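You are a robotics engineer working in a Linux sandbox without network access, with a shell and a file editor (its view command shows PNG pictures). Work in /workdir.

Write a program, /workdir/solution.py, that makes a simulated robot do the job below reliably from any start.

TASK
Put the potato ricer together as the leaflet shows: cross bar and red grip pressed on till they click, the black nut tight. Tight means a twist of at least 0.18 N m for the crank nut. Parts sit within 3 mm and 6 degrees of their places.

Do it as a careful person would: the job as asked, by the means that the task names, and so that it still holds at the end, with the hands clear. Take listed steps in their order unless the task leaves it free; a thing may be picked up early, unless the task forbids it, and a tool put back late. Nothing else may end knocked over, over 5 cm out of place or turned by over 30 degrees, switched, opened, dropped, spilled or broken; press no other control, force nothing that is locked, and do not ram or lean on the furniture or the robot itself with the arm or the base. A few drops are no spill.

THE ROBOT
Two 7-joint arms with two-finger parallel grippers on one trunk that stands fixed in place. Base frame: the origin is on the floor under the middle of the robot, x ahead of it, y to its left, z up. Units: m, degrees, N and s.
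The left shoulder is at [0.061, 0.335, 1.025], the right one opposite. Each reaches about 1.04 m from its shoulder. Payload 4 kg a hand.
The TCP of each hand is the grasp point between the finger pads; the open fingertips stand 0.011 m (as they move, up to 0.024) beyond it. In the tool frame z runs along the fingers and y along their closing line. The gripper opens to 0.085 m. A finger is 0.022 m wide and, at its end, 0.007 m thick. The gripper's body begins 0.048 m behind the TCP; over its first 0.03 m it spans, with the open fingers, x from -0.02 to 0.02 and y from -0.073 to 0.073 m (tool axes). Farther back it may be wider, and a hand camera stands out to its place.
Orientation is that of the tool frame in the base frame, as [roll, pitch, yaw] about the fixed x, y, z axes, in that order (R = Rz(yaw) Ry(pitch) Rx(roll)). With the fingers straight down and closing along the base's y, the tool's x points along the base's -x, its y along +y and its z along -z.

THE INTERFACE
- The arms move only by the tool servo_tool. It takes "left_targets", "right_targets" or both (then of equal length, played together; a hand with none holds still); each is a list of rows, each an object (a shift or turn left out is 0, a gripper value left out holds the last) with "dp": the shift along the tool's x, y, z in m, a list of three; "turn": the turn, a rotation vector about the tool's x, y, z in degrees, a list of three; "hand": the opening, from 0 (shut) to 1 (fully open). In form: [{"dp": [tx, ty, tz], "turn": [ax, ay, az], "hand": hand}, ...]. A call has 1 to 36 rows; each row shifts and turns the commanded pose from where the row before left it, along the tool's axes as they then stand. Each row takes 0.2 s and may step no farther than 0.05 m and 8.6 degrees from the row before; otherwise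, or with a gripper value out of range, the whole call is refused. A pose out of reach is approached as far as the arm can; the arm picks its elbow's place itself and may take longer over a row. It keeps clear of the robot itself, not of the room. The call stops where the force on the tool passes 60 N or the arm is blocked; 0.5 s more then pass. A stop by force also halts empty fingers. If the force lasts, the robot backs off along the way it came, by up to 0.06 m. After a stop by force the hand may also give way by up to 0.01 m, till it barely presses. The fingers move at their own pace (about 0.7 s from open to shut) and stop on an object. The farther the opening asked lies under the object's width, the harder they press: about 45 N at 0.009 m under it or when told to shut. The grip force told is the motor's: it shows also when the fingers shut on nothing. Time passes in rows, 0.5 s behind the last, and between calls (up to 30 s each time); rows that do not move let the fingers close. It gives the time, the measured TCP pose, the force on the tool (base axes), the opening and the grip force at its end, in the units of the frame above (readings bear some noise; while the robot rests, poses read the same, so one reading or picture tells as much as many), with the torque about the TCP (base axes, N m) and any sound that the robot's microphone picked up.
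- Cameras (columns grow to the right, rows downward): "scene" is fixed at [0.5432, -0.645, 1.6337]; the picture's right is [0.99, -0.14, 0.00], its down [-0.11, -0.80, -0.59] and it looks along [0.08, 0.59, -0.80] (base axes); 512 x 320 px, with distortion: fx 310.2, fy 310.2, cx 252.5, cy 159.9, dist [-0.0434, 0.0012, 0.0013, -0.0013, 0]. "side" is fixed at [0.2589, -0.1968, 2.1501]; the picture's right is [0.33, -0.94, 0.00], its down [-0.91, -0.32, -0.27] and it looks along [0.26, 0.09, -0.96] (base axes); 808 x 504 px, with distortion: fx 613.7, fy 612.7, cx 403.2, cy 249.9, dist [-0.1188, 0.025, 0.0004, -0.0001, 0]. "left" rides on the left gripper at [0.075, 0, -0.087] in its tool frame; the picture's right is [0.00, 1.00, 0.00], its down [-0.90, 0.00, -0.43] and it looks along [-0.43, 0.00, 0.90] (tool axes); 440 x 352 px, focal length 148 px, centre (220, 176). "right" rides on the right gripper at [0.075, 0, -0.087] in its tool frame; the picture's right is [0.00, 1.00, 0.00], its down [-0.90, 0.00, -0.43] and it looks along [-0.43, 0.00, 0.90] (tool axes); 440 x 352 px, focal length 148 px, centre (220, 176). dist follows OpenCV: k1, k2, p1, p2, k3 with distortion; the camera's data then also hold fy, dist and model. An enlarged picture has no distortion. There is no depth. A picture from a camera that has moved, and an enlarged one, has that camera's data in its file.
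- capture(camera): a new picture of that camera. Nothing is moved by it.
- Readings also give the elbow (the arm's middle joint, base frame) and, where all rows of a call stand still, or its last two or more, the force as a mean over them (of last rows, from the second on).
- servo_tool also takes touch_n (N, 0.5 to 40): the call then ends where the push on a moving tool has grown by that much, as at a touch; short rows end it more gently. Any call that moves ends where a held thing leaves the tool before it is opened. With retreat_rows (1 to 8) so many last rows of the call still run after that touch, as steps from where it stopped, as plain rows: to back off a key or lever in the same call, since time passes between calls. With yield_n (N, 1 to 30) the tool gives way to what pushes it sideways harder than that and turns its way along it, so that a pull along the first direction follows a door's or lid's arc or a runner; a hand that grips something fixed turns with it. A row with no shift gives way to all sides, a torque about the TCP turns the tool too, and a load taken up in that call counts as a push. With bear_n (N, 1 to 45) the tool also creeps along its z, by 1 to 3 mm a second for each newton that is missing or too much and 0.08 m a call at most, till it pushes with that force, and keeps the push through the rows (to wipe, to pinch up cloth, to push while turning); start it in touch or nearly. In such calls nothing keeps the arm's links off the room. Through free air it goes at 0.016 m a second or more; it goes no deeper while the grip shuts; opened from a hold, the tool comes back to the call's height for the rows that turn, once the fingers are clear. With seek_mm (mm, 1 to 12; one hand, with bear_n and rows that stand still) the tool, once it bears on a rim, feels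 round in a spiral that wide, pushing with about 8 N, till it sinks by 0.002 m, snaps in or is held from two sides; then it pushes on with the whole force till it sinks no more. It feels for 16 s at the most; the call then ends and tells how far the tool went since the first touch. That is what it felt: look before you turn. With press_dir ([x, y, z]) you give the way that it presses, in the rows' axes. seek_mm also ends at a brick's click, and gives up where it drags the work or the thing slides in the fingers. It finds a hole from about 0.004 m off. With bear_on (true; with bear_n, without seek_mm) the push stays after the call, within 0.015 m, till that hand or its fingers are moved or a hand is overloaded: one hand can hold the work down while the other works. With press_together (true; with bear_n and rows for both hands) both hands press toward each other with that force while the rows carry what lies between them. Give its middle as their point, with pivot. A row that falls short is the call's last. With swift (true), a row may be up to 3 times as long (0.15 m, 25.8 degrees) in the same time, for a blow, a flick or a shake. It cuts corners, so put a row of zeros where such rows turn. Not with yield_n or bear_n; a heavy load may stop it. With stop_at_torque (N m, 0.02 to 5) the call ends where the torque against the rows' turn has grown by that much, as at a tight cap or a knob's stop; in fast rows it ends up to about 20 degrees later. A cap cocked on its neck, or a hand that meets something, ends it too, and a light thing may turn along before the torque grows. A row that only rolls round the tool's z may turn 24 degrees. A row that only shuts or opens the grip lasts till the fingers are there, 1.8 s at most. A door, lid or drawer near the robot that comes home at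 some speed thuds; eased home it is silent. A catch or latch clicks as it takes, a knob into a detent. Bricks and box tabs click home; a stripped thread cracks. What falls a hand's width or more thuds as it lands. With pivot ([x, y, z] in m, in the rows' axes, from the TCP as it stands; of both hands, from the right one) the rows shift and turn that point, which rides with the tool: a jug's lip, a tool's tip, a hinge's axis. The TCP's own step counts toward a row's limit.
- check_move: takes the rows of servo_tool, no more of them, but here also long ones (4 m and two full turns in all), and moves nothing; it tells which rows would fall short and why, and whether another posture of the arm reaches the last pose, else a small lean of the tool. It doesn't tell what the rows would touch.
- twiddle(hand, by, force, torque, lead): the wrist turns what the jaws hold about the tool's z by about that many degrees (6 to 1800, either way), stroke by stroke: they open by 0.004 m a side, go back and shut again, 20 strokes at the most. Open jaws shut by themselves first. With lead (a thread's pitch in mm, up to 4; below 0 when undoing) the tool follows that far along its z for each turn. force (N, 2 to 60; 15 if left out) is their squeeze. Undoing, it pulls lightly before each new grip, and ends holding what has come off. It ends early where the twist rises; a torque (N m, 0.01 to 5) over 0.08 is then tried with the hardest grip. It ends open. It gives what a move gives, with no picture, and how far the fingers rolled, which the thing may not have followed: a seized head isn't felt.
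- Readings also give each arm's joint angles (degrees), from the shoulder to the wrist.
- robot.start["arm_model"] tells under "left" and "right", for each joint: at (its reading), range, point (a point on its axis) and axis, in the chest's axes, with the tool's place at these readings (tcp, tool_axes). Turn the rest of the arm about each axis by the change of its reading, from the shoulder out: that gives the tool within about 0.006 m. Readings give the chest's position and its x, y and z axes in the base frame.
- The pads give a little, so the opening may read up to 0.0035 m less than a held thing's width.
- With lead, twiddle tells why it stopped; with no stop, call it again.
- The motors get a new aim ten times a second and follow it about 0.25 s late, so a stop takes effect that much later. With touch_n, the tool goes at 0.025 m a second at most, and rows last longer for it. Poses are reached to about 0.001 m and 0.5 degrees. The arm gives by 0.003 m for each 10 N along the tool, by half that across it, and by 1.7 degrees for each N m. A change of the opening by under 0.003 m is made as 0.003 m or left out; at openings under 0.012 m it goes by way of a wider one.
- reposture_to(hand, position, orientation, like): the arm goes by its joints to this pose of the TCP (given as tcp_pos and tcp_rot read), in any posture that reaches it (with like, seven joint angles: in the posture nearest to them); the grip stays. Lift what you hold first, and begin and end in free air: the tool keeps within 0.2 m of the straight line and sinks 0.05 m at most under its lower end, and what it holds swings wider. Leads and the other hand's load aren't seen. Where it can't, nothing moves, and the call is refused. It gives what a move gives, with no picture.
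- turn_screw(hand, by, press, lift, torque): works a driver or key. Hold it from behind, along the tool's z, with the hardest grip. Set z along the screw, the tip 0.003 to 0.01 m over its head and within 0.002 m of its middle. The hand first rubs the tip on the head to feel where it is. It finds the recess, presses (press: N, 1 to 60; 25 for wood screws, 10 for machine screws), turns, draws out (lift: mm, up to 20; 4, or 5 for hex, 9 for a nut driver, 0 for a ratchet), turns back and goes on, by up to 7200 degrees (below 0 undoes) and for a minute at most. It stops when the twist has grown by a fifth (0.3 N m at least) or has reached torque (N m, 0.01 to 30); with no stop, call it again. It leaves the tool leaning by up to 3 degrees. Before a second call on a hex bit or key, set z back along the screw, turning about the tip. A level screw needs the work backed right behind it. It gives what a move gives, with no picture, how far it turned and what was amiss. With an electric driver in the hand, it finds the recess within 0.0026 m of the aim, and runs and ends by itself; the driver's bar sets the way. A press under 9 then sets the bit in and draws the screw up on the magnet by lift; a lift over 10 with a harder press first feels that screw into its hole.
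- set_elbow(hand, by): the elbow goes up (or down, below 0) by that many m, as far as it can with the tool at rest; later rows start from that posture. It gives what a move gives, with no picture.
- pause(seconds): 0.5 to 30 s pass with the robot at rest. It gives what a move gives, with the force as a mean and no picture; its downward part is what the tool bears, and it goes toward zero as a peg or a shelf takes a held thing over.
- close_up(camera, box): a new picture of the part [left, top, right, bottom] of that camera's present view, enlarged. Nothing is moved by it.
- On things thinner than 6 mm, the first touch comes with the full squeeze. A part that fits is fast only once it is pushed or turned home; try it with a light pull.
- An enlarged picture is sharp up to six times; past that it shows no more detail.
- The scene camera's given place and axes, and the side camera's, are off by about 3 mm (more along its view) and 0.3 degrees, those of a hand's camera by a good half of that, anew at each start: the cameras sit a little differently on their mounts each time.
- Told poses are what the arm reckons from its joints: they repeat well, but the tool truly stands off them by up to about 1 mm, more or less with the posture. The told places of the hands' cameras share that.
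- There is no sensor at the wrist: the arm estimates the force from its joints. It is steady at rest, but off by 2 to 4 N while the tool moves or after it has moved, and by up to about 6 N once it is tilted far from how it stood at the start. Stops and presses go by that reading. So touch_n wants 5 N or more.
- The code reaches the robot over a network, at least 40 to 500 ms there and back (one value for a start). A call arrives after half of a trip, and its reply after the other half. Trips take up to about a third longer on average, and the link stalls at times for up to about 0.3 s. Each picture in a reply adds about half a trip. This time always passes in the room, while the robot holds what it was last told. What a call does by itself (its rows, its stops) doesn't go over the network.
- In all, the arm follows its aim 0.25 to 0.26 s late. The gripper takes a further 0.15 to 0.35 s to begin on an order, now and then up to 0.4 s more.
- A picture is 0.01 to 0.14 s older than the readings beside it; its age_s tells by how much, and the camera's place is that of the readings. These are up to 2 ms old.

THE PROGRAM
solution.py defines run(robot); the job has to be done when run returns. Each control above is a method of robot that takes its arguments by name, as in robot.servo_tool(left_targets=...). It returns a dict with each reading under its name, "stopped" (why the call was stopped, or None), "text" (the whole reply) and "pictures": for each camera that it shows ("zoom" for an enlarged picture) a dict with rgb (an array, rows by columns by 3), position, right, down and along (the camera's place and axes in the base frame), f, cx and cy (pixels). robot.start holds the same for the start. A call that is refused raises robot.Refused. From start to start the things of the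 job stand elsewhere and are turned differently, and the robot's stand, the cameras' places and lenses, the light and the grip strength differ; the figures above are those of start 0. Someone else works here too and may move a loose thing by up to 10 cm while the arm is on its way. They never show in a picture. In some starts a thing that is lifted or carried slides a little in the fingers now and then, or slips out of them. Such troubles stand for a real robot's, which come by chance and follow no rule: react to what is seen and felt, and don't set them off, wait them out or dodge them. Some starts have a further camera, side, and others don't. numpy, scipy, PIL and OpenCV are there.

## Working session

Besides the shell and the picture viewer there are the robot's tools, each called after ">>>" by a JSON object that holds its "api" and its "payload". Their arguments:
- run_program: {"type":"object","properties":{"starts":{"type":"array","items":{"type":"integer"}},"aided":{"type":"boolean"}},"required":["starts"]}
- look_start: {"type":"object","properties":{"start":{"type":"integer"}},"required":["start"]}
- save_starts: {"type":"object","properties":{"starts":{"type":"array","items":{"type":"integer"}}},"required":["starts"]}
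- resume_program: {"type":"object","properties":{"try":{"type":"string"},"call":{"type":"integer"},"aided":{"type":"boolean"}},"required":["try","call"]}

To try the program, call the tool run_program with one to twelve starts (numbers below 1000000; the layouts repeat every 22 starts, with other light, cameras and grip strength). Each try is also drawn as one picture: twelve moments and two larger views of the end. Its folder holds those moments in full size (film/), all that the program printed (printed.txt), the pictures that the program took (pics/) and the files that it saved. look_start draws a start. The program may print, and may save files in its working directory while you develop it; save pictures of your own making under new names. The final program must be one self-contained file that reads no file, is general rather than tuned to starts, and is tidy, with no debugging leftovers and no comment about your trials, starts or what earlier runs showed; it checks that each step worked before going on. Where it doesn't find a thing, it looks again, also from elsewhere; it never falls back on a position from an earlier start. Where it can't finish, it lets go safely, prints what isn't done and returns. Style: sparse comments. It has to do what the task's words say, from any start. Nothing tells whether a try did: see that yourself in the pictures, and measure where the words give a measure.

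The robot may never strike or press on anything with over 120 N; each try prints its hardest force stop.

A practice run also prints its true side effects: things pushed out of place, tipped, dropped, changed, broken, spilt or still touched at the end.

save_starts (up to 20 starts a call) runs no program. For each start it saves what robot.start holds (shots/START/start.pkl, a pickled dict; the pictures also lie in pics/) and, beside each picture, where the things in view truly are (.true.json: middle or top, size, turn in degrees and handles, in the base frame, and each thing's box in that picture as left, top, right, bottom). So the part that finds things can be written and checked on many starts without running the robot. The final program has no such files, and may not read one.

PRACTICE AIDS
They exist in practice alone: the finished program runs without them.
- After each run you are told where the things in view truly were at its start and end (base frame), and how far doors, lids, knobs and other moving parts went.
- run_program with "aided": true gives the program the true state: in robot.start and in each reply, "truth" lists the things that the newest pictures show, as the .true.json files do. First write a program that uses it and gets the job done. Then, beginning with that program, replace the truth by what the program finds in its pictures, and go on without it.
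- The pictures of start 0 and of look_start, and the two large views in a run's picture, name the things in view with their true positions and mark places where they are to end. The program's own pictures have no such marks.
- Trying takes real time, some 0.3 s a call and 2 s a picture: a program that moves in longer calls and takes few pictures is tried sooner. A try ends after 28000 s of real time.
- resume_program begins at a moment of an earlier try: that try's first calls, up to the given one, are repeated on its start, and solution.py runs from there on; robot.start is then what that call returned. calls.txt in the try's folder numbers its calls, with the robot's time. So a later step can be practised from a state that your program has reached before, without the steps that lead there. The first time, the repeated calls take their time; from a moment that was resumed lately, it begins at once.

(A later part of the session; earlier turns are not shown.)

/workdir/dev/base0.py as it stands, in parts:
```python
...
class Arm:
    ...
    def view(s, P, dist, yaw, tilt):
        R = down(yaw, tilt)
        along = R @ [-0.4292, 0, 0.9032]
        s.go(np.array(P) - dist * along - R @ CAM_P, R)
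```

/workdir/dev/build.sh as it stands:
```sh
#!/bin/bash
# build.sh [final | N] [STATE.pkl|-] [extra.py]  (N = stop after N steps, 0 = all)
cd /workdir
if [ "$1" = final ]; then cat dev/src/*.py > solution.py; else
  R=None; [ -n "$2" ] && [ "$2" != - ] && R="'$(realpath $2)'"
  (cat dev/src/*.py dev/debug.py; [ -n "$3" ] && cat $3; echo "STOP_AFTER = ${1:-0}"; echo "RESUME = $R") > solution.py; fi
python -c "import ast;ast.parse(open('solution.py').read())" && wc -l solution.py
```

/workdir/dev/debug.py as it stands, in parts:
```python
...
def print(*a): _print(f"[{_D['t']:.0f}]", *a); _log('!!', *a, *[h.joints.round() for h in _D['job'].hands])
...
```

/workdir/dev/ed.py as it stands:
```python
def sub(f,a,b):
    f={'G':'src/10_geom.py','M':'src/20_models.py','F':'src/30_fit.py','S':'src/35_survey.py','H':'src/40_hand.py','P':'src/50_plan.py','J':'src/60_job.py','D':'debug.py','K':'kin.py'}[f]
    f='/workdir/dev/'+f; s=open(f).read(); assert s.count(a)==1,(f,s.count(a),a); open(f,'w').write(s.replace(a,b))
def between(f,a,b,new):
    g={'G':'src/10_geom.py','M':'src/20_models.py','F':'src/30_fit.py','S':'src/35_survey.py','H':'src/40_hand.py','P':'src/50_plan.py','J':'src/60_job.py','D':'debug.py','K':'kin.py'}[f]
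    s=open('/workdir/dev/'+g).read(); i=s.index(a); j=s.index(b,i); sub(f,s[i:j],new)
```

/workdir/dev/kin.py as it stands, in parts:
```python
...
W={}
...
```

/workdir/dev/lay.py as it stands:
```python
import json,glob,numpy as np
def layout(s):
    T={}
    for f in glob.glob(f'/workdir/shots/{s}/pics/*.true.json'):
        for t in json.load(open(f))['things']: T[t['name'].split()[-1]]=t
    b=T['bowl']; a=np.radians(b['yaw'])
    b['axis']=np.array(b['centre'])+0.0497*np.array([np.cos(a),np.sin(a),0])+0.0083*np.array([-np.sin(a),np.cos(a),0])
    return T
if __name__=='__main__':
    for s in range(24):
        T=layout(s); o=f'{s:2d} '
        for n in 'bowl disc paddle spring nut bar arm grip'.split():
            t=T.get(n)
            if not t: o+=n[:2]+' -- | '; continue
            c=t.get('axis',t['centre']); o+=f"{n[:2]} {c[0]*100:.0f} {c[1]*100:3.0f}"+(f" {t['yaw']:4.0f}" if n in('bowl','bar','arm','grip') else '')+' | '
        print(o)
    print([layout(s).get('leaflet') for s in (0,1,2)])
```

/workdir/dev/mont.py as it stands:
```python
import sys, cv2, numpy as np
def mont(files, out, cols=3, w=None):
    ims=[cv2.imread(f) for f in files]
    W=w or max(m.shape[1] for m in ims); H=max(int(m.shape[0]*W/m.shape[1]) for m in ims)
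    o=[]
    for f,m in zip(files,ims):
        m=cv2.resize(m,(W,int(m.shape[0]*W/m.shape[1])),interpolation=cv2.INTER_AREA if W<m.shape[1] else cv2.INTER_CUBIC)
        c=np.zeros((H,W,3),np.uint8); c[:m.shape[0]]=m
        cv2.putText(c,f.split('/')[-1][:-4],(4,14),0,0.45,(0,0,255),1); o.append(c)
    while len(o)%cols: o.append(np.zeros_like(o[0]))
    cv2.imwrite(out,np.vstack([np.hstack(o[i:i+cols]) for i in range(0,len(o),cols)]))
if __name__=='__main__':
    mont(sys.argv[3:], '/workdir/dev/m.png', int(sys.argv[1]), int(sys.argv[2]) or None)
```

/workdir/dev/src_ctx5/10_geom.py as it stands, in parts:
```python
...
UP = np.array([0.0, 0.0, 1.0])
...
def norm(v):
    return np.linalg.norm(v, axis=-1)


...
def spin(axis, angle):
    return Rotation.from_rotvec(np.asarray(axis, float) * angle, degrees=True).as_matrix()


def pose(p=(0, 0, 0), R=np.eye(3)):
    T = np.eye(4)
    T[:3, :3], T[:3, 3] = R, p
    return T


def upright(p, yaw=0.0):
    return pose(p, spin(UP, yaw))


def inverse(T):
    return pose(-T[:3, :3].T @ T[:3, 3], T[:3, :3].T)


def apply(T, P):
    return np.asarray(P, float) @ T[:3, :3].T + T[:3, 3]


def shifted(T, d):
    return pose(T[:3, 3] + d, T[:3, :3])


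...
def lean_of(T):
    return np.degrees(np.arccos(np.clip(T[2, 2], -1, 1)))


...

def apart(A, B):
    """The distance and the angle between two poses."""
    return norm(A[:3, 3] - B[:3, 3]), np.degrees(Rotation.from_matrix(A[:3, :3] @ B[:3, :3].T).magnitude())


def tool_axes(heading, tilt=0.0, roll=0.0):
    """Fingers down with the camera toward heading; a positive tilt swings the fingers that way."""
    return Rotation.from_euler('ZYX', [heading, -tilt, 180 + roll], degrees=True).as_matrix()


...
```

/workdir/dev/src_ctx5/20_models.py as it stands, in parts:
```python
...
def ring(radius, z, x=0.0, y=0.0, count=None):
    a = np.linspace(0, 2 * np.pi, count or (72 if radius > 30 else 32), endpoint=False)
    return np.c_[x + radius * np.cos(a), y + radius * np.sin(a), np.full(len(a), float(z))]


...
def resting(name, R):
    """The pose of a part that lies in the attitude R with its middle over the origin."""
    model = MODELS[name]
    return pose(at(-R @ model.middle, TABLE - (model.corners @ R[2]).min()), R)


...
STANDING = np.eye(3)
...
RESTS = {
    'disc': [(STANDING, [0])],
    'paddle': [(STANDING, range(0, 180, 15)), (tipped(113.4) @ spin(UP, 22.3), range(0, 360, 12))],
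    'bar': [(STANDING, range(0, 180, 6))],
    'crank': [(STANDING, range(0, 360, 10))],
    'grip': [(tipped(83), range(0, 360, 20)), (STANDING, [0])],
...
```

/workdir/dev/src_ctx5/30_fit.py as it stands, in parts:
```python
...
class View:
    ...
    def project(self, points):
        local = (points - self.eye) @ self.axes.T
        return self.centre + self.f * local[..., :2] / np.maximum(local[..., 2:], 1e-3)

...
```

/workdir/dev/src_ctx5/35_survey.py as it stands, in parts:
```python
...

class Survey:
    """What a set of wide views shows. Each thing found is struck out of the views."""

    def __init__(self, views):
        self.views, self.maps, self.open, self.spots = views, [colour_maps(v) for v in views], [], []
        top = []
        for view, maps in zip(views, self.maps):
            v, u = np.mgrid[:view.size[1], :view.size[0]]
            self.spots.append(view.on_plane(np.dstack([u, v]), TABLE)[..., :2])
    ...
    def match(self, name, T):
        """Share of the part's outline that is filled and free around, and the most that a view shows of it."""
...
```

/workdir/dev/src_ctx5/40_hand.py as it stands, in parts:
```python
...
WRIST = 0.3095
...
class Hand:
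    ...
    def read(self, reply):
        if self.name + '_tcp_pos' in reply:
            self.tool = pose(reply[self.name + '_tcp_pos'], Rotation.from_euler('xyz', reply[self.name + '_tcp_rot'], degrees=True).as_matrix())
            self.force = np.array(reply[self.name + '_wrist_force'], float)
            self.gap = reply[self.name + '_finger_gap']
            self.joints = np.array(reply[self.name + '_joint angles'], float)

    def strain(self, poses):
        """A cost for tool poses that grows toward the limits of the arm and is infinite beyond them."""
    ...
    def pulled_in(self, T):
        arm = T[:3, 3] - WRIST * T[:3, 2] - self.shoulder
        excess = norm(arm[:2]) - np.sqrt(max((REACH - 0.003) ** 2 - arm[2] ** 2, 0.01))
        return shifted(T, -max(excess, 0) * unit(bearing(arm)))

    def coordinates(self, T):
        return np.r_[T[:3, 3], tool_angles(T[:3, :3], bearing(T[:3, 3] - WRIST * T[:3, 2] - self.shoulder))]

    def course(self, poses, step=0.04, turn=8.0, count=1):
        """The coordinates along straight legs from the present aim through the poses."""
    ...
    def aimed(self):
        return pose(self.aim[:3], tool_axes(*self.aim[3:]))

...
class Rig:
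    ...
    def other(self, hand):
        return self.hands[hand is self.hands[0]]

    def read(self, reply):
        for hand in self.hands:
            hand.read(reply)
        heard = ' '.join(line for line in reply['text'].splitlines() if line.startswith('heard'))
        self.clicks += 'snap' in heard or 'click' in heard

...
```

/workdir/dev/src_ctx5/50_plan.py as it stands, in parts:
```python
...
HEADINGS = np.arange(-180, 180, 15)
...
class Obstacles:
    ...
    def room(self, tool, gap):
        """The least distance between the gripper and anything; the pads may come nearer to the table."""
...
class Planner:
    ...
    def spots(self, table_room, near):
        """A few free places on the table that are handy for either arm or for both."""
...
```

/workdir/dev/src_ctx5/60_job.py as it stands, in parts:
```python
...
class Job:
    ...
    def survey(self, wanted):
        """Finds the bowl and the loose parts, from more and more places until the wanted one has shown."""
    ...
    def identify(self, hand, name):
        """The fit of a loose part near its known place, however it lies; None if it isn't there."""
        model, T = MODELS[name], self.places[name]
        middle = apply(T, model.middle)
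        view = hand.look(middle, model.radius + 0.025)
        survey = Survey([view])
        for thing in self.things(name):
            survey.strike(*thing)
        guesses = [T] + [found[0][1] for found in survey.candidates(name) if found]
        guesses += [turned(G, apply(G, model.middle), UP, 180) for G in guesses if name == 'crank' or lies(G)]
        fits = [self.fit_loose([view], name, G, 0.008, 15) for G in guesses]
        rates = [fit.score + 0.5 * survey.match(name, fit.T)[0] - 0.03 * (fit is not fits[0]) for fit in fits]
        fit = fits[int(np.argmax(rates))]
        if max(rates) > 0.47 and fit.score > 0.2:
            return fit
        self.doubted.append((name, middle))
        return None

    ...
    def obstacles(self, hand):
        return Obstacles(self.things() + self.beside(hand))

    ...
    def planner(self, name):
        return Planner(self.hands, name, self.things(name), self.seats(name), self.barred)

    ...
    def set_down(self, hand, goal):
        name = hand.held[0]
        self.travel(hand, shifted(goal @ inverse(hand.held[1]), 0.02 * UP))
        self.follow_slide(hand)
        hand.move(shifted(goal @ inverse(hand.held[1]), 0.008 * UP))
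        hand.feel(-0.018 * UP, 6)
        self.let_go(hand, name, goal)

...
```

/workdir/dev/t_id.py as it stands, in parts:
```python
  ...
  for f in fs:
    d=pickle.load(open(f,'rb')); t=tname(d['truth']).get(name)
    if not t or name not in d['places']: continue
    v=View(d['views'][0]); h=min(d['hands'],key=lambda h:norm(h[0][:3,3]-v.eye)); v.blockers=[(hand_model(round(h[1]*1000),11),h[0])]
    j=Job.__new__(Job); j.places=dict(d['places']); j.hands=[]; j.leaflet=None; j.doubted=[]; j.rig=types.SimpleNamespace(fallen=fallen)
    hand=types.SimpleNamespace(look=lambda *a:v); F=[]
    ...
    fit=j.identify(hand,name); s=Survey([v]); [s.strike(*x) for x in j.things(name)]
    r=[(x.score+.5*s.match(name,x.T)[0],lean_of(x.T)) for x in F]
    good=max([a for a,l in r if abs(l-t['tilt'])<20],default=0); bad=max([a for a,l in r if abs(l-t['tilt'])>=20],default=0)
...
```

```bash
cd /workdir/dev; echo "G,M,F,S,H,P,J,D,K='GMFSHPJDK'" >> ed.py; python e_tmp.py && sed -i "s/j.leaflet=None;/j.leaflet=None;/; s/t=tname(d\['truth'\]).get(name)/t=tname(d['truth']).get(name)\n    if t and name=='spring' and t['tilt']>150: t['tilt']=0/" t_id.py && python t_id.py spring,nut 1
```

```text
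041_start1/dbg_028_NOident_spring.pkl eye 1.19 true 90 was 89 -> 89 good 0.61 bad 0.00 err 3.1 0.1s
041_start1/dbg_029_NOident_spring.pkl eye 1.19 true 90 was 89 -> 89 good 0.62 bad 0.00 err 2.7 0.1s
041_start1/dbg_030_ident_spring.pkl eye 1.19 true 90 was 89 -> 89 good 0.64 bad 0.00 err 3.2 0.1s
041_start1/dbg_031_insp_spring.pkl eye 0.84 true 90 was 89 -> 89 good 0.57 bad 0.38 err 3.8 0.6s
041_start1/dbg_045_NOident_spring.pkl eye 1.19 true 90 was 89 -> 89 good 0.63 bad 0.00 err 2.8 0.2s
041_start1/dbg_046_NOident_spring.pkl eye 1.19 true 90 was 89 -> 89 good 0.62 bad 0.00 err 2.4 0.3s
041_start1/dbg_047_ident_spring.pkl eye 1.19 true 90 was 89 -> 89 good 0.57 bad 0.00 err 1.3 0.2s
041_start1/dbg_048_insp_spring.pkl eye 0.84 true 90 was 89 -> 89 good 0.57 bad 0.43 err 4.0 0.6s
041_start12/dbg_026_ident_spring.pkl eye 1.19 true 90 was 89 -> 89 good 0.61 bad 0.52 err 3.6 0.3s
041_start12/dbg_027_NOident_spring.pkl eye 0.91 true 90 was 89 -> 89 good 0.64 bad 0.38 err 1.5 0.6s
041_start14/dbg_038_NOident_spring.pkl eye 1.19 true 90 was 89 -> 89 good 0.63 bad 0.00 err 4.8 0.2s
041_start14/dbg_039_ident_spring.pkl eye 1.19 true 90 was 89 -> 89 good 0.62 bad 0.00 err 1.5 0.2s
041_start14/dbg_040_NOident_spring.pkl eye 0.92 true 90 was 89 -> 89 good 0.63 bad 0.41 err 4.1 0.6s
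041_start7/dbg_028_ident_spring.pkl eye 1.19 true 90 was 89 -> 89 good 0.59 bad 0.35 err 2.5 0.3s
041_start7/dbg_029_NOident_spring.pkl eye 0.92 true 90 was 89 -> 89 good 0.65 bad 0.42 err 2.3 0.6s
spring 89 [0.09 0.2  0.29 0.6 ]
024_start18/dbg_031_ident_nut.pkl eye 1.19 true 0 was 0 -> 0 good 0.89 bad 0.88 err 1.0 0.3s
024_start6/dbg_035_NOident_nut.pkl eye 0.90 true 0 was 0 -> None good 0.10 bad 0.00 err -1.0 0.2s
026_start19/dbg_031_ident_nut.pkl eye 1.19 true 0 was 0 -> 0 good 0.86 bad 0.82 err 1.1 0.3s
026_start22/dbg_034_ident_nut.pkl eye 1.19 true 0 was 0 -> 0 good 0.84 bad 0.78 err 0.3 0.3s
026_start30/dbg_031_ident_nut.pkl eye 1.19 true 0 was 0 -> 0 good 0.91 bad 0.91 err 1.0 0.3s
027_start12/dbg_031_ident_nut.pkl eye 1.19 true 0 was 0 -> 0 good 0.90 bad 0.90 err 0.8 0.3s
028_start21/dbg_034_ident_nut.pkl eye 1.19 true 0 was 0 -> 180 good 0.89 bad 0.94 err 3.8 0.3s
028_start23/dbg_031_ident_nut.pkl eye 1.19 true 0 was 0 -> 0 good 0.84 bad 0.81 err 1.2 0.3s
028_start25/dbg_037_ident_nut.pkl eye 1.18 true 0 was 0 -> 180 good 0.87 bad 0.93 err 0.7 0.3s
029_start26/dbg_031_ident_nut.pkl eye 1.19 true 0 was 0 -> 0 good 0.83 bad 0.79 err 1.6 0.3s
029_start26/dbg_032_NOident_nut.pkl eye 0.90 true 0 was 0 -> None good 0.05 bad 0.00 err -1.0 0.2s
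029_start26/dbg_034_ident_nut.pkl eye 1.19 true 0 was 0 -> 0 good 0.83 bad 0.83 err 1.8 0.3s
029_start38/dbg_043_ident_nut.pkl eye 1.19 true 0 was 0 -> 0 good 0.85 bad 0.88 err 2.3 0.3s
029_start38/dbg_044_insp_nut.pkl eye 0.92 true 0 was 0 -> 0 good 0.85 bad 0.83 err 2.0 0.9s
029_start42/dbg_034_ident_nut.pkl eye 1.19 true 0 was 0 -> 0 good 0.92 bad 0.91 err 0.9 0.3s
029_start43/dbg_035_ident_nut.pkl eye 1.19 true 0 was 0 -> 180 good 0.89 bad 0.93 err 1.6 0.3s
030_start11/dbg_031_ident_nut.pkl eye 1.19 true 0 was 0 -> 0 good 0.92 bad 0.88 err 0.6 0.3s
030_start27/dbg_031_ident_nut.pkl eye 1.19 true 0 was 0 -> 0 good 0.87 bad 0.82 err 2.1 0.3s
037_start24/dbg_031_ident_nut.pkl eye 1.19 true 0 was 0 -> 180 good 0.84 bad 0.92 err 2.2 0.3s
037_start40/dbg_031_ident_nut.pkl eye 1.19 true 0 was 0 -> 0 good 0.87 bad 0.86 err 0.5 0.3s
037_start55/dbg_043_ident_nut.pkl eye 1.19 true 0 was 0 -> 0 good 0.89 bad 0.84 err 1.2 0.3s
041_start1/dbg_007_ident_nut.pkl eye 1.19 true 0 was 0 -> 0 good 0.84 bad 0.82 err 1.3 0.3s
041_start12/dbg_007_ident_nut.pkl eye 1.19 true 0 was 0 -> 0 good 0.88 bad 0.90 err 1.0 0.3s
041_start14/dbg_022_ident_nut.pkl eye 1.19 true 88 was 0 -> 89 good 0.96 bad 0.62 err 2.5 0.3s
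041_start14/dbg_023_insp_nut.pkl eye 0.90 true 88 was 89 -> 89 good 0.95 bad 0.56 err 1.2 0.7s
041_start14/dbg_026_insp_nut.pkl eye 0.85 true 88 was 89 -> 89 good 0.81 bad 0.61 err 1.0 0.6s
041_start14/dbg_027_insp_nut.pkl eye 0.93 true 88 was 89 -> 89 good 0.90 bad 0.55 err 2.1 0.8s
041_start14/dbg_028_insp_nut.pkl eye 0.85 true 88 was 89 -> 89 good 0.79 bad 0.60 err 2.5 0.6s
041_start14/dbg_029_insp_nut.pkl eye 0.93 true 88 was 89 -> 89 good 0.90 bad 0.54 err 1.6 0.8s
041_start14/dbg_030_insp_nut.pkl eye 0.85 true 88 was 89 -> 89 good 0.78 bad 0.58 err 2.4 0.6s
041_start14/dbg_033_insp_nut.pkl eye 0.90 true 180 was 0 -> 180 good 1.05 bad 0.71 err 1.0 0.8s
041_start14/dbg_048_ident_nut.pkl eye 1.19 true 0 was 0 -> 0 good 0.84 bad 0.82 err 0.5 0.3s
042_start1/dbg_001_x_nut.pkl eye 0.95 true 180 was 0 -> 180 good 1.11 bad 0.71 err 0.2 0.8s
042_start1/dbg_002_x_nut.pkl eye 0.95 true 180 was 0 -> 180 good 1.07 bad 0.70 err 0.3 0.9s
042_start1/dbg_003_x_nut.pkl eye 0.89 true 180 was 0 -> 180 good 1.04 bad 0.76 err 0.1 0.8s
042_start1/dbg_004_x_nut.pkl eye 0.89 true 180 was 0 -> 180 good 0.99 bad 0.71 err 0.4 0.7s
nut 86 [-0.08 -0.02  0.06  0.15]
```

```bash
cd /workdir/dev; cat > e_tmp.py <<'E'
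from ed import *
sub(G,'''def apart(A, B):''','''def upside_down(T):
    return bool(lean_of(T) > 150)


def apart(A, B):''')
sub(P,'''    if lean_of(T) > 150:
''','''    if upside_down(T):
''')
sub(P,'''if lean_of(T) > 150 else''','''if upside_down(T) else''')
sub(S,'''class Survey:''','''def shows_hole(view, T):
    """Whether the underside of a nut in the pose T would have its dark hole where the view does."""
    pixels = [np.clip(view.project(apply(T, ring(radius, 0) / 1000)), 0, view.size - 1).round().astype(int) for radius in (1.5, 5.5)]
    hole, face = (np.median(view.rgb[p[:, 1], p[:, 0]]) for p in pixels)
    return hole < 0.7 * face


class Survey:''')
sub(J,'''        rates = [fit.score + 0.5 * survey.match(name, fit.T)[0] - 0.03 * (fit is not fits[0]) for fit in fits]
''','''        rates = [fit.score + 0.5 * survey.match(name, fit.T)[0] - 0.03 * (fit is not fits[0])
                 - (upside_down(fit.T) and not shows_hole(view, fit.T)) for fit in fits]
''')
E
python e_tmp.py; sed -i 's/r=\[(x.score+.5\*s.match(name,x.T)\[0\],/r=[(x.score+.5*s.match(name,x.T)[0]-(upside_down(x.T) and not shows_hole(v,x.T)),/' t_id.py; python t_id.py nut,crank,bar 1
```

```text
024_start6/dbg_035_NOident_nut.pkl eye 0.90 true 0 was 0 -> None good 0.10 bad 0.00 err -1.0 0.2s
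029_start26/dbg_032_NOident_nut.pkl eye 0.90 true 0 was 0 -> None good 0.05 bad 0.00 err -1.0 0.2s
041_start14/dbg_022_ident_nut.pkl eye 1.19 true 88 was 0 -> 89 good 0.96 bad 0.62 err 2.5 0.3s
041_start14/dbg_023_insp_nut.pkl eye 0.90 true 88 was 89 -> 89 good 0.95 bad 0.56 err 1.2 0.7s
041_start14/dbg_026_insp_nut.pkl eye 0.85 true 88 was 89 -> 89 good 0.81 bad 0.54 err 1.0 0.6s
041_start14/dbg_027_insp_nut.pkl eye 0.93 true 88 was 89 -> 89 good 0.90 bad 0.52 err 2.1 0.9s
041_start14/dbg_028_insp_nut.pkl eye 0.85 true 88 was 89 -> 89 good 0.79 bad 0.57 err 2.5 0.6s
041_start14/dbg_029_insp_nut.pkl eye 0.93 true 88 was 89 -> 89 good 0.90 bad 0.53 err 1.6 0.9s
041_start14/dbg_030_insp_nut.pkl eye 0.85 true 88 was 89 -> 89 good 0.78 bad 0.54 err 2.4 0.6s
041_start14/dbg_033_insp_nut.pkl eye 0.90 true 180 was 0 -> 180 good 1.05 bad 0.71 err 1.0 0.8s
042_start1/dbg_001_x_nut.pkl eye 0.95 true 180 was 0 -> 180 good 1.11 bad 0.71 err 0.2 0.9s
042_start1/dbg_002_x_nut.pkl eye 0.95 true 180 was 0 -> 180 good 1.07 bad 0.70 err 0.3 0.9s
042_start1/dbg_003_x_nut.pkl eye 0.89 true 180 was 0 -> 180 good 1.04 bad 0.76 err 0.1 0.9s
042_start1/dbg_004_x_nut.pkl eye 0.89 true 180 was 0 -> 180 good 0.99 bad 0.71 err 0.4 0.7s
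nut 86 [0.05 0.15 0.21 0.28]
041_start12/dbg_019_NOident_crank.pkl eye 1.19 true 0 was 0 -> 90 good 0.46 bad 0.69 err 119.6 1.3s
041_start12/dbg_041_NOident_crank.pkl eye 1.19 true 0 was 0 -> 90 good 0.49 bad 0.59 err 155.6 1.2s
042_start1/dbg_005_x_crank.pkl eye 0.95 true 90 was 0 -> 90 good 0.99 bad 0.55 err 0.9 1.4s
042_start1/dbg_006_x_crank.pkl eye 0.95 true 90 was 0 -> 90 good 0.98 bad 0.53 err 1.8 2.7s
042_start1/dbg_007_x_crank.pkl eye 0.90 true 90 was 0 -> 90 good 0.87 bad 0.51 err 1.1 1.5s
042_start1/dbg_008_x_crank.pkl eye 0.90 true 90 was 0 -> None good 0.00 bad 0.27 err -1.0 0.3s
crank 88 [-0.27  0.13  0.31  0.38]
bar 93 [0.18 0.47 0.55 0.61]
```

```bash
cd /workdir/dev; python mont.py 2 440 ../runs/041_start12/dbg_019*.jpg ../runs/041_start12/dbg_041*.jpg; python - <<'E'
from lib import *
import types
# planning check for tumbled parts
exec(open('kin.py').read().split('\nif __name__')[0][:0])
E
sed -n 1,200p kin.py | cut -c1-220
```

```text
"""kinematics-only run of the whole job: python kin.py [-v] [-m seed] layouts..."""
import lib; from lib import *
import copy,builtins
args=sys.argv[1:]; V='-v' in args; args=[a for a in args if a!='-v']
seed=None; LIE=[]
if '-m' in args: i=args.index('-m'); seed=int(args[i+1]); del args[i:i+2]
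if '-l' in args: i=args.index('-l'); LIE=args[i+1].split(','); del args[i:i+2]
W={}
class FR:
    class Refused(Exception): pass
    def __init__(s,st): s.start=st
Hand.restore_posture=lambda s:None
class FFit:
    def __init__(s,views,model,T,*a,**k): s.T,s.score,s.seen=T,.6,1
lib.Fit=FFit
def servo(rig,a):
    job=W['job']
    for h in rig.hands:
        for r in a.get(h.name+'_targets',[]):
            W['t']+=.2*max(1,norm(np.array(r.get('dp',[0,0,0])))/.005 if 'touch_n' in a else 1)
            T=h.tool@pose(r.get('dp',(0,0,0)),Rotation.from_rotvec(r.get('turn',(0,0,0)),degrees=True).as_matrix())
            assert norm(np.array(r.get('dp',[0,0,0])))<=(.15 if a.get('swift') else .05) and norm(np.array(r.get('turn',[0,0,0])))<=(25.8 if a.get('swift') else 8.6),r
            if 'touch_n' in a:
                stop=W.get('floor')
                if h.held and W['floor'] is not None and (T@h.held[1])[2,3]<W['floor']-1e-4 and T[2,3]<h.tool[2,3]-1e-4:
                    h.tool=shifted(T,(T-h.tool)[:3,3]/(T-h.tool)[2,3]*(W['floor']-(T@h.held[1])[2,3])); return 'touch'
            h.tool=T; L=norm(T[:3,3]-WRIST*T[:3,2]-h.shoulder); W['L']=max(W['L'],L)
            if 'hand' in r: h.gap=r['hand']*.085 or W.get('width',0); W['t']+=1
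            if W['free']:
                W['room']=min(W['room'],(job.room(h,W['free'][h.name],T),W['step']))
    W['t']+=.8
    if 'bear_n' in a and a['bear_n']>20: rig.clicks+=1
Rig.servo=servo
Hand.can=lambda s,p:all(norm(T[:3,3]-WRIST*T[:3,2]-s.shoulder)<.733 for T in p)
Hand.calibrate=lambda s:True
class FV:
    def shows(s,p,o=()): return np.ones(len(p),bool)
Hand.picture=lambda s,b:FV()
def interpret(s,views):
    for n,T in W['P'].items():
        if n not in s.places: s.places[n]=T
    s.leaflet,s.table_room=W['leaf'],lambda p:np.minimum(p[:,0]-.46,.62-np.abs(p[:,1])); return list(s.places)
Job.interpret=interpret
Job.inspect=lambda s,h,n,f:s.places[n]
Job.confirm=lambda s,n:True
Job.crank_from=lambda s,v:(s.places['crank'],.6)
Job.held_pose=lambda s,h,G:(G,0)
def wrapm(cls,name,pre,post=None):
    f=getattr(cls,name)
    def g(s,*a,**k):
        pre(s,*a,**k)
        try: r=f(s,*a,**k)
        finally:
            if post: post(s)
        return r
    setattr(cls,name,g)
def _take(s,n,m):
    W['width']=m.grasp.width; W['floor']=None; a=tool_angles(m.grasp.tool[:3,:3],0)
    W['o']+=f" {m.hand.name[0]}{a[1]:.0f}{'R' if abs(a[2])>3 else ''}:{m.cost:.0f}"+('s' if norm(m.slide) else '')
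    if V: print(n,m.grasp.tool[:3,3],a.round(),m.goal[:3,3],tool_angles((m.goal@inverse(s.places[n])@m.grasp.tool)[:3,:3],0).round())
wrapm(Job,'take',_take,lambda s:W.update(width=0))
wrapm(Job,'insert',lambda s,h,g:W.update(floor=g[2,3]))
wrapm(Job,'set_down',lambda s,h,g:W.update(floor=g[2,3]))
wrapm(Job,'grasp_nut',lambda s,h:W.update(width=.029),lambda s:W.update(width=0))
wrapm(Job,'travel',lambda s,h,*a,**k:W.update(free={h.name:s.obstacles(h)}),lambda s:W.update(free=None))
def _att(s,name,action): W['step']=name or getattr(action,'__name__','press'); W['o']+=f" |{W['step'][:2]}" if name else ''
wrapm(Job,'attempt',_att)
def _stroke(s,hand,stop,tilt,low,high,t,tw):
    if not s.__dict__.get('said'): W['o']+=f" [{hand.name[0]}{tilt} {high-low:.0f}]"; s.said=1
    s.swing(hand,high,tilt,23); s.swing(hand,low,tilt,16); s.wound+=999; return [.4]
Job.stroke=_stroke
lib.print=lambda *a:W.update(o=W['o']+('' if 'together' in a[0] else ' !!'+a[0][-45:]))
def setup(s):
    L=tname(layout(s%22)); P={n:tpose(n,t) for n,t in L.items()}
    P['grip']=upright(at(L['grip']['centre'],0),L['grip']['yaw'])@resting('grip',tipped(83))
    leaf=(Model(plain=[[(x, y, z) for x, z in ((-3, 0), (178, 272), (250, 0)) for y in (-200,200)]]),upright((max(.89,*[apply(T,MODELS[n].corners)[:,0].max()+.03 for n,T in P.items() if abs(T[1,3])<.22]),0,TABLE),0))
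    rng=np.random.default_rng([seed or 0,s])
    for n in PARTS:
        if seed is None and n not in LIE: continue
        O=Obstacles([(MODELS[m],T) for m,T in P.items() if m!=n]+[leaf])
        for _ in range(40):
            c=apply(P[n],MODELS[n].middle); d=unit(rng.uniform(0,360))*rng.uniform(0,.1 if seed else .03)
            T=shifted(turned(P[n],c,UP,rng.uniform(-20,20)),d)
            if n in LIE: T=upright(at(c+d,0),rng.uniform(0,360))@resting(n,RESTS[n][1][0])
            if O.part_room(n,T)>.015 and apply(T,MODELS[n].corners)[:,0].min()>.47 and norm((c+d-P['bowl'][:3,3])[:2])>.1 and min(norm((c+d)[:2]-[.06,y]) for y in(.335,-.335))<.84: P[n]=T; break
    return P,leaf
if __name__=='__main__':
  for s in [int(a) for a in args] or range(22):
    P,leaf=setup(s); t0=time.time()
    job=Job(FR(pickle.load(open(f'/workdir/shots/{s%22}/start.pkl','rb'))))
    W.update(job=job,P=P,leaf=leaf,o=f'{s:2d}',t=0,L=0,room=(1,''),free=None,floor=None,width=0)
    job.run()
    builtins.print(W['o'][:330],f"|| room {W['room'][0]*1000:.0f} {W['room'][1]} L{W['L']:.3f} t{W['t']:.0f} cpu{time.time()-t0:.0f}",flush=True)
```

View /workdir/dev/m.png

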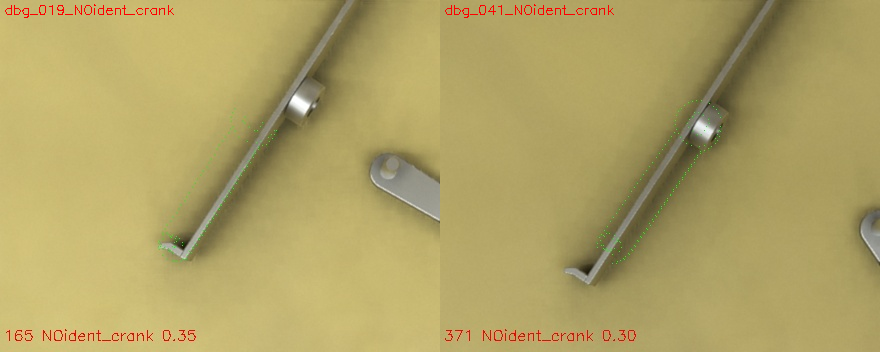

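```bash
cd /workdir/dev; python - <<'E'
from ed import *
sub(K,"resting(n,RESTS[n][1][0])","resting(n,(AFTER_A_FALL.get(n) or RESTS[n][1:])[rng.integers(2) if n=='crank' else 0][0])")
E
(python kin.py -l bar,crank,nut,spring 0 1 2 3 4 5 6 7 8 9 10 > k1.txt 2>&1 &) ; python kin.py -l bar,crank,nut,spring 11 12 13 14 15 16 17 18 19 20 21 > k2.txt 2>&1; sleep 20; cat k1.txt k2.txt | cut -c1-330
```

```text
 0 |di r10:1 |pa r10:0 |sp r40:8 r10:0 |ba l30:16s l-30:8 r10:1 |cr l-0:14 l-30:8 l20:1 |nu l52:18 r45:9 r10:0 [r0 200] |gr l40:17 l-20:7 l10:0 |bo || room 9 bar L0.730 t483 cpu11
 1 |di l10:0 |pa r10:1 |sp l40:10 !!Trying again: the left hand has no free way. l40:9 l10:0 |ba l-0:14 l-30:8 l-0:1 |cr l45:8 l10:0 |nu r52:18 l45:9 !!Trying again: the left hand has no free way. l10:0 [l0 210] |gr l40:8 l20:0 |bo || room 5 nut L0.711 t477 cpu10
 2 |di r-0:0 |pa r10:0 |sp r40:9 r10:0 |ba l30:17 l-30:10 r-0:1 |cr l30:17 l-30:8 r-0:0 |nu r-30:18 r-30:10 r-0:0 [r0 210] |gr l-0:14 l-20:7 l10:0 |bo || room 10 bar L0.704 t486 cpu12
 3 |di r10:1 |pa r10:0 |sp r-30:8 r10:0 |ba l40:9 l20:1 |cr l-0:14 l-30:8 l10:0 |nu r52:18 r-30:10 r10:0 [l0 200] |gr l20:14 l40:7 l10:0 |bo || room 11 press L0.732 t444 cpu11
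 4 |di r10:1 |pa r10:0 |sp r-0:13 r-30:8 r10:0 |ba l40:9 l20:1 |cr l45:8 l10:0 |nu r45:18 l45:9 !!Trying again: the left hand has no free way. !!Trying again: the left hand has no free way. !!Trying again: the left hand has no free way. !!Trying again: the left hand has no free way. !!Trying again: the left hand has no free way.
 5 |di r-0:0 |pa r10:0 |sp r-0:13 r-30:8 r10:0 |ba l-0:15 l-30:9 l20:2 |cr l45:8 l20:0 |nu r50R:22 r-30:10 r10:0 [r7 240] |gr l-30:8 l20:0 |bo || room 11 press L0.732 t457 cpu9
 6 |di r10:0 |pa r10:0 |sp r20:13 r-30:8 r10:0 |ba l40:10s l10:1 |cr l-0:13 l45:8 l10:0 |nu r55R:21 l45:9 r10:0 [l0 210] |gr l30:16 r-20:7 l-0:0 |bo || room 6 grip L0.725 t500 cpu14
 7 |di r-0:0 |pa r10:0 |sp r-0:13 r-30:8 r10:0 |ba l-0:14 l40:8 l-0:0 |cr l-30:13 l-0:0 |nu r52:19 r-40:10 r10:0 [l0 210] |gr l-0:12 l-20:7 l-0:0 |bo || room 11 press L0.727 t470 cpu12
 8 |di r10:0 |pa r10:0 |sp r40:8 r20:0 |ba l40:9 r20:1 |cr l-0:14 l-30:8 r20:1 |nu r-30:18 r-30:10 r20:0 [r7 140] |gr l30:14 l-20:7 r10:0 |bo || room 11 press L0.736 t474 cpu9
 9 |di l10:1 |pa r20:0 |sp r-0:13 r-30:8 l10:0 |ba l10:14 r-30:8 l10:1 |cr l40:16 r-30:8 l10:0 |nu r50R:20 l45:9 !!Trying again: the left hand has no free way. l10:0 [l0 210] |gr l40:7 l-0:0 |bo || room 5 nut L0.711 t509 cpu13
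10 |di l10:1 |pa r20:1 |sp r-30:8 l10:0 |ba l10:15 l-30:9 l10:1 |cr l-30:9 l10:0 |nu r55R:21 l45:9 !!Trying again: the left hand has no free way. l10:0 [l0 210] |gr l30:16 r-20:7 l-0:0 |bo || room 5 nut L0.714 t485 cpu12
11 |di r20:1 |pa r20:1 |sp r40:9 r20:0 |ba l-30:9 r20:1 |cr l10:14 l-30:8 l20:1 |nu r-30:18 r-40:10 r20:0 [l14 120] |gr l10:13 l-20:8 r20:0 |bo || room 11 press L0.727 t457 cpu10
12 |di r10:1 |pa r10:0 |sp r10R:19 r40:8 r10:0 |ba l40:13 l10:1 |cr l45:8 l10:0 |nu r-30:18 r-30:10 r10:0 [l0 210] |gr l10:12 l-20:7 l-0:0 |bo || room 9 bar L0.724 t454 cpu9
13 |di l20:1 |pa r20:1 |sp r-30:8 l10:0 |ba l40:9 l10:1 |cr r10:13 r-30:8 l10:0 |nu r-30:18 r-40:9 l10:0 [l0 200] |gr l20:13 l-20:7 l-0:0 |bo || room 11 press L0.722 t468 cpu11
14 |di l10:1 |pa r20:1 |sp r-30:8 l10:0 |ba l-30:9 l10:1 |cr l30:14 l-30:8 l10:0 |nu r50R:20 l45:9 !!Trying again: the left hand has no free way. l10:0 [l0 200] |gr l40:8 l20:0 |bo || room 5 nut L0.713 t451 cpu12
15 |di r10:0 |pa r10:0 |sp r-30:8 r10:0 |ba l40:9 l10:0 |cr l45:8 l10:0 |nu r-30:18 r-30:10 r10:0 [r0 210] |gr l-20:8 l10:0 |bo || room 11 press L0.717 t415 cpu7
16 |di r-0:0 |pa r10:0 |sp r52:10 r-0:0 |ba !!ying again: no hand can get at the cross bar. !!ying again: no hand can get at the cross bar. !!ying again: no hand can get at the cross bar. !!ying again: no hand can get at the cross bar. !!ying again: no hand can get at the cross bar. !!ying again: no hand can get at the cross bar
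17 |di r20:1 |pa r20:1 |sp r40:9 l10:0 |ba l15:17s l40:9 !!Trying again: the left hand has no free way. !!Trying again: the left hand has no free way. !!Trying again: the left hand has no free way. !!Trying again: the left hand has no free way. !!Trying again: the left hand has no free way. !!Trying again: the left hand has no f
18 |di l10:1 |pa r20:1 |sp r-30:10 r20:0 |ba l-30:9 r20:1 |cr l10:14 l-30:8 l10:1 |nu r52:18 l45:9 l10:0 [l7 160] |gr l-20:8 l20:0 |bo || room 11 press L0.729 t441 cpu9
19 |di l10:1 |pa r20:1 |sp r-30:10 r20:0 |ba r40:10 r30:2 |cr l45:8 l10:0 |nu r52:18 l45:10 r20:0 [l14 160] |gr l40:8 r20:0 |bo || room 11 press L0.729 t431 cpu7
20 |di r10:0 |pa r10:0 |sp r10:14 r-30:8 r10:0 |ba l10:15 l40:9 l20:1 |cr l-0:14 l-30:8 l10:0 |nu r-30:18 r-30:9 r10:0 [r0 210] |gr l10:12 l-20:7 l-0:0 |bo || room 11 press L0.725 t487 cpu12
21 |di r-0:0 |pa r10:0 |sp r-30:8 r-0:0 |ba l-0:16 r40:10 r-0:0 |cr r60:13 r-0:0 |nu r52:19 r-30:10 r-0:0 [r0 210] |gr l40:8 r-0:0 |bo || room 11 crank L0.720 t451 cpu9
```

```bash
cd /workdir/dev; cat > k_dbg.py <<'E'
import sys,traceback
src=open('kin.py').read()
pre,post=src.split("if __name__=='__main__':")
exec(pre)
_tr=Job.travel
def tr(s,hand,goal,*a,**k):
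    try: return _tr(s,hand,goal,*a,**k)
    except Trouble as e:
        if W.setdefault('nn',0)<3:
            o=s.obstacles(hand); here=hand.aimed()
            builtins.print('NOWAY',[f.name for f in traceback.extract_stack()[-5:-1]],hand.name,hand.held and hand.held[0],hand.aim.round(3),'->',hand.coordinates(goal).round(3),[round(s.room(hand,o,T),4) for T in (here,goal)],[round(norm(T[:3,3]-WRIST*T[:3,2]-hand.shoulder),3) for T in (here,goal)], 'other',s.rig.other(hand).aim.round(2))
        W['nn']+=1; raise
Job.travel=tr
exec("if 1:"+post.replace("t0=time.time()\n","t0=time.time(); W['nn']=0\n",1))
E
python k_dbg.py -l bar,crank,nut,spring 1 4 9 17 2>&1 | cut -c1-330
```

```text
NOWAY ['attempt', 'put_on', 'g', 'set_down'] left spring [  0.52   -0.313   0.792 -15.655  40.      0.   ] -> [   0.544   -0.109    0.792 -150.     -49.      -0.   ] [np.float64(0.025), np.float64(0.02)] [np.float64(0.652), np.float64(0.628)] other [  0.45  -0.62   1.1  -35.    22.     0.  ]
NOWAY ['g', 'attempt', 'put_on', 'reach_for'] left None [   0.543   -0.11     0.798 -150.     -44.      -0.   ] -> [  0.52   -0.057   0.8   -45.     10.      0.   ] [np.float64(0.0196), np.float64(0.0245)] [np.float64(0.627), np.float64(0.556)] other [ 0.51 -0.35  1.08 -0.   22.    0.  ]
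 1 |di l10:0 |pa r10:1 |sp l40:10 !!Trying again: the left hand has no free way. l40:9 l10:0 |ba l-0:14 l-30:8 l-0:1 |cr l45:8 l10:0 |nu r52:18 l45:9 !!Trying again: the left hand has no free way. l10:0 [l0 210] |gr l40:8 l20:0 |bo || room 5 nut L0.711 t477 cpu11
NOWAY ['attempt', 'put_on', 'g', 'set_down'] left nut [  0.533  -0.093   0.8   -45.     45.      0.   ] -> [   0.526   -0.114    0.779 -135.     -44.      -0.   ] [np.float64(0.0205), np.float64(0.02)] [np.float64(0.419), np.float64(0.678)] other [ 0.51 -0.35  1.08 -0.   22.    0.  ]
NOWAY ['attempt', 'make_safe', 'g', 'set_down'] left nut [  0.533  -0.093   0.8   -45.     45.     -0.   ] -> [  0.554  -0.114   0.779 -45.    -44.     -0.   ] [np.float64(0.0205), np.float64(0.0082)] [np.float64(0.419), np.float64(0.881)] other [ 0.51 -0.35  1.08 -0.   22.    0.  ]
NOWAY ['attempt', 'make_safe', 'g', 'set_down'] left nut [  0.533  -0.093   0.8   -45.     45.     -0.   ] -> [  0.554  -0.114   0.779 -45.    -44.     -0.   ] [np.float64(0.0205), np.float64(0.0082)] [np.float64(0.419), np.float64(0.881)] other [ 0.51 -0.35  1.08 -0.   22.    0.  ]
 4 |di r10:1 |pa r10:0 |sp r-0:13 r-30:8 r10:0 |ba l40:9 l20:1 |cr l45:8 l10:0 |nu r45:18 l45:9 !!Trying again: the left hand has no free way. !!Trying again: the left hand has no free way. !!Trying again: the left hand has no free way. !!Trying again: the left hand has no free way. !!Trying again: the left hand has no free way.
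NOWAY ['g', 'attempt', 'put_on', 'reach_for'] left None [   0.543   -0.11     0.798 -150.     -44.      -0.   ] -> [  0.519  -0.06    0.8   -45.     10.      0.   ] [np.float64(0.0196), np.float64(0.025)] [np.float64(0.627), np.float64(0.557)] other [ 0.51 -0.35  1.08  0.   22.    0.  ]
 9 |di l10:1 |pa r20:0 |sp r-0:13 r-30:8 l10:0 |ba l10:14 r-30:8 l10:1 |cr l40:16 r-30:8 l10:0 |nu r50R:20 l45:9 !!Trying again: the left hand has no free way. l10:0 [l0 210] |gr l40:7 l-0:0 |bo || room 5 nut L0.711 t509 cpu13
NOWAY ['attempt', 'put_on', 'g', 'set_down'] left bar [ 0.755  0.36   0.792 -0.    40.     0.   ] -> [  0.772   0.394   0.797 120.    -50.      0.   ] [np.float64(0.025), np.float64(0.02)] [np.float64(0.496), np.float64(0.649)] other [ 0.51 -0.35  1.08  0.   22.    0.  ]
NOWAY ['attempt', 'make_safe', 'g', 'set_down'] left bar [ 0.755  0.36   0.792 -0.    40.     0.   ] -> [  0.796   0.38    0.797   0.    -50.      0.   ] [np.float64(0.025), np.float64(0.02)] [np.float64(0.496), np.float64(0.974)] other [ 0.51 -0.35  1.08  0.   22.    0.  ]
NOWAY ['attempt', 'make_safe', 'g', 'set_down'] left bar [ 0.755  0.36   0.792 -0.    40.     0.   ] -> [  0.796   0.38    0.797   0.    -50.      0.   ] [np.float64(0.025), np.float64(0.02)] [np.float64(0.496), np.float64(0.974)] other [ 0.51 -0.35  1.08  0.   22.    0.  ]
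17 |di r20:1 |pa r20:1 |sp r40:9 l10:0 |ba l15:17s l40:9 !!Trying again: the left hand has no free way. !!Trying again: the left hand has no free way. !!Trying again: the left hand has no free way. !!Trying again: the left hand has no free way. !!Trying again: the left hand has no free way. !!Trying again: the left hand has no f
```

```bash
cd /workdir/dev; cat > e_tmp.py <<'E'
from ed import *
between(J,'''        routes = [[goal]] if min(here[2, 3]''','''            for point in hand.course(route, 0.015, 8)''','''        routes, detours = [[goal]] if min(here[2, 3], goal[2, 3]) >= lowest else [], []
        for height in np.arange(max(lowest, min(here[2, 3], goal[2, 3])), 1.2, 0.025):
            up, over = (hand.pulled_in(shifted(T, UP * max(height - T[2, 3], 0))) for T in (here, goal))
            a, b = hand.coordinates(up), hand.coordinates(over)
            routes.append([up, hand.pulled_in(pose((a + b)[:3] / 2, tool_axes(*(a + b)[3:] / 2))), over, goal])
            detours.append([up, *[hand.pulled_in(pose(c[:3], tool_axes(c[3]))) for c in (a, (a + b) / 2, b)], over, goal])
        best = (np.inf, None)
        for cost, route in [(0.05 * k + extra, r) for extra, kind in ((0, routes), (20, detours)) for k, r in enumerate(kind)]:
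''')
between(J,'''                R = min((spin(UP, a) @ R''','''            elif hand.gap < 0.035''','''                spots = self.planner(name).spots(self.table_room, T[:3, 3])
                goals = [upright(spot, yaw) @ resting(name, R) for spot in spots for yaw in HEADINGS for R in (self.places[name][:3, :3], STANDING)]
                self.set_down(hand, min(goals, key=lambda G: hand.strain(G @ inverse(hand.held[1])) + apart(G, T)[1] / 20 + 5 * apart(G, T)[0]))
''')
E
python e_tmp.py; grep -n "def travel" -A32 src/60_job.py; python k_dbg.py -l bar,crank,nut,spring 1 4 9 17 10 14 2>&1 | cut -c1-330
```

```text
282:    def travel(self, hand, goal, gap=None, within=0.002):
283-        """Goes to a pose by the lowest route that is clear, and above all loose parts if it is long."""
284-        obstacles, here = self.obstacles(hand), hand.aimed()
285-        ends = [self.room(hand, obstacles, T, gap or 0) for T in (here, goal)]
286-        tops = [apply(T, MODELS[n].corners)[:, 2].max() for n, T in self.places.items()
287-                if n not in ('bowl', *self.fitted) and not (hand.held and hand.held[0] == n)]
288-        hang = (here[2, 3] - apply(here @ hand.held[1], MODELS[hand.held[0]].corners)[:, 2].min()) if hand.held else 0
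289-        far = norm((goal - here)[:2, 3]) > 0.13
290-        lowest = max(tops + [TABLE]) + max(hang, 0.028) + 0.012 if far else 0
291-        routes, detours = [[goal]] if min(here[2, 3], goal[2, 3]) >= lowest else [], []
292-        for height in np.arange(max(lowest, min(here[2, 3], goal[2, 3])), 1.2, 0.025):
293-            up, over = (hand.pulled_in(shifted(T, UP * max(height - T[2, 3], 0))) for T in (here, goal))
294-            a, b = hand.coordinates(up), hand.coordinates(over)
295-            routes.append([up, hand.pulled_in(pose((a + b)[:3] / 2, tool_axes(*(a + b)[3:] / 2))), over, goal])
296-            detours.append([up, *[hand.pulled_in(pose(c[:3], tool_axes(c[3]))) for c in (a, (a + b) / 2, b)], over, goal])
297-        best = (np.inf, None)
298-        for cost, route in [(0.05 * k + extra, r) for extra, kind in ((0, routes), (20, detours)) for k, r in enumerate(kind)]:
299-            for point in hand.course(route, 0.015, 8)[1:]:
300-                T = pose(point[:3], tool_axes(*point[3:]))
301-                room = self.room(hand, obstacles, T, gap or 0)
302-                wish = min(0.02, *(spare - 0.002 + 0.15 * norm((T - end)[:2, 3]) for spare, end in zip(ends, (here, goal))))
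303-                blocked = room < min(wish, 0.003) - 0.001 or norm(T[:3, 3] - WRIST * T[:3, 2] - hand.shoulder) > REACH + 0.008
304-                cost += np.inf if blocked else (max(wish - room, 0) / 0.008) ** 2
305-                if cost >= best[0]:
306-                    break
307-            else:
308-                best = (cost, route)
309-        if best[1] is None:
310-            raise Trouble(f'the {hand.name} hand has no free way')
311-        hand.move(*best[1], gap=gap, within=within)
312-
313-    def let_go(self, hand, name, T):
314-        """Opens the fingers and lifts them clear of the part that now stands at T."""
 1 |di l10:0 |pa r10:1 |sp l40:10 l10:0 |ba l-0:14 l-30:8 l-0:1 |cr l45:8 l10:0 |nu r52:18 l45:9 l10:0 [l0 210] |gr l40:8 l20:0 |bo || room 5 nut L0.725 t449 cpu11
 4 |di r10:1 |pa r10:0 |sp r-0:13 r-30:8 r10:0 |ba l40:9 l20:1 |cr l45:8 l10:0 |nu r45:18 l45:9 r10:0 [l0 200] |gr r65:26 r-20:7 r-0:0 |bo || room 0 nut L0.731 t469 cpu15
 9 |di l10:1 |pa r20:0 |sp r-0:13 r-30:8 l10:0 |ba l10:14 r-30:8 l10:1 |cr l40:16 r-30:8 l10:0 |nu r50R:20 l45:9 l10:0 [l0 210] |gr l40:7 l-0:0 |bo || room 5 nut L0.711 t505 cpu13
17 |di r20:1 |pa r20:1 |sp r40:9 l10:0 |ba l15:17s l40:9 l20:1 |cr r-40:12 l10:0 |nu l-30:18 r-40:10 l10:0 [l0 200] |gr l-20:7 l20:0 |bo || room 8 nut L0.730 t459 cpu10
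10 |di l10:1 |pa r20:1 |sp r-30:8 l10:0 |ba l10:15 l-30:9 l10:1 |cr l-30:9 l10:0 |nu r55R:21 l45:9 l10:0 [l0 210] |gr l30:16 r-20:7 l-0:0 |bo || room 5 nut L0.714 t481 cpu13
14 |di l10:1 |pa r20:1 |sp r-30:8 l10:0 |ba l-30:9 l10:1 |cr l30:14 l-30:8 l10:0 |nu r50R:20 l45:9 l10:0 [l0 200] |gr l40:8 l20:0 |bo || room 5 nut L0.713 t447 cpu11
```

```bash
cd /workdir; cat > dev/x6.py <<'E'
def experiment(job):
    job.rig.fallen |= {'crank', 'nut', 'bar'}
    job.steps = lambda f=job.steps: f()[:7]
E
dev/build.sh 0 shots/1/start.pkl dev/x6.py
```

```text
1989 solution.py
```

>>> {"api": "resume_program", "payload": {"try": "041_start1", "call": 158, "aided": true}}

```text
start 1: the program ran to its end; ended at 728 s after 407 calls; force stops 0; side effects: ricer disc was dropped, not set down; ricer crank was dropped, not set down; ricer paddle was dropped, not set down; ricer bridge was dropped, not set down; picture: runs/043_start1/film.png
truly, at the start (base frame, m): ricer bowl middle [0.647, 0.119, 0.792], turned -95.0 degrees; sieve disc middle [0.606, -0.132, 0.751], turned -82.0 degrees; pressing paddle middle [0.715, -0.304, 0.794], turned -151.0 degrees; coil spring middle [0.519, -0.306, 0.76], turned -29.0 degrees; crank arm middle [0.685, 0.495, 0.754], turned 4.0 degrees; cross bar middle [0.554, 0.299, 0.752], turned -84.0 degrees; crank nut middle [0.754, -0.18, 0.749], turned 11.0 degrees; crank grip middle [0.87, 0.322, 0.753], turned -24.0 degrees
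truly, at the end (base frame, m): ricer bowl middle [0.647, 0.119, 0.792], turned -95.0 degrees; sieve disc middle [0.651, 0.069, 0.781], turned -66.0 degrees; pressing paddle middle [0.651, 0.069, 0.827], turned -179.0 degrees; coil spring middle [0.652, 0.069, 0.821], turned 172.0 degrees; crank arm middle [0.616, 0.069, 0.87], turned -179.0 degrees; cross bar middle [0.651, 0.069, 0.845], turned -95.0 degrees; crank nut middle [0.651, 0.069, 0.886], turned -119.0 degrees; crank grip middle [0.87, 0.322, 0.753], turned -24.0 degrees
[463] Trying again: the left hand fell short of its pose.
[489] Trying again: the left hand fell short of its pose.
[516] Trying again: the left hand fell short of its pose.
[540] Trying again: the left hand fell short of its pose.
[565] Trying again: the fingers touched something above the crank arm.
[724] The potato ricer is put together.
[727] c-p 0 n-p 60 c-b -84 n [0.651 0.069] 0.877 tilt 5 clicks 1 twist 0 cpu 74
```

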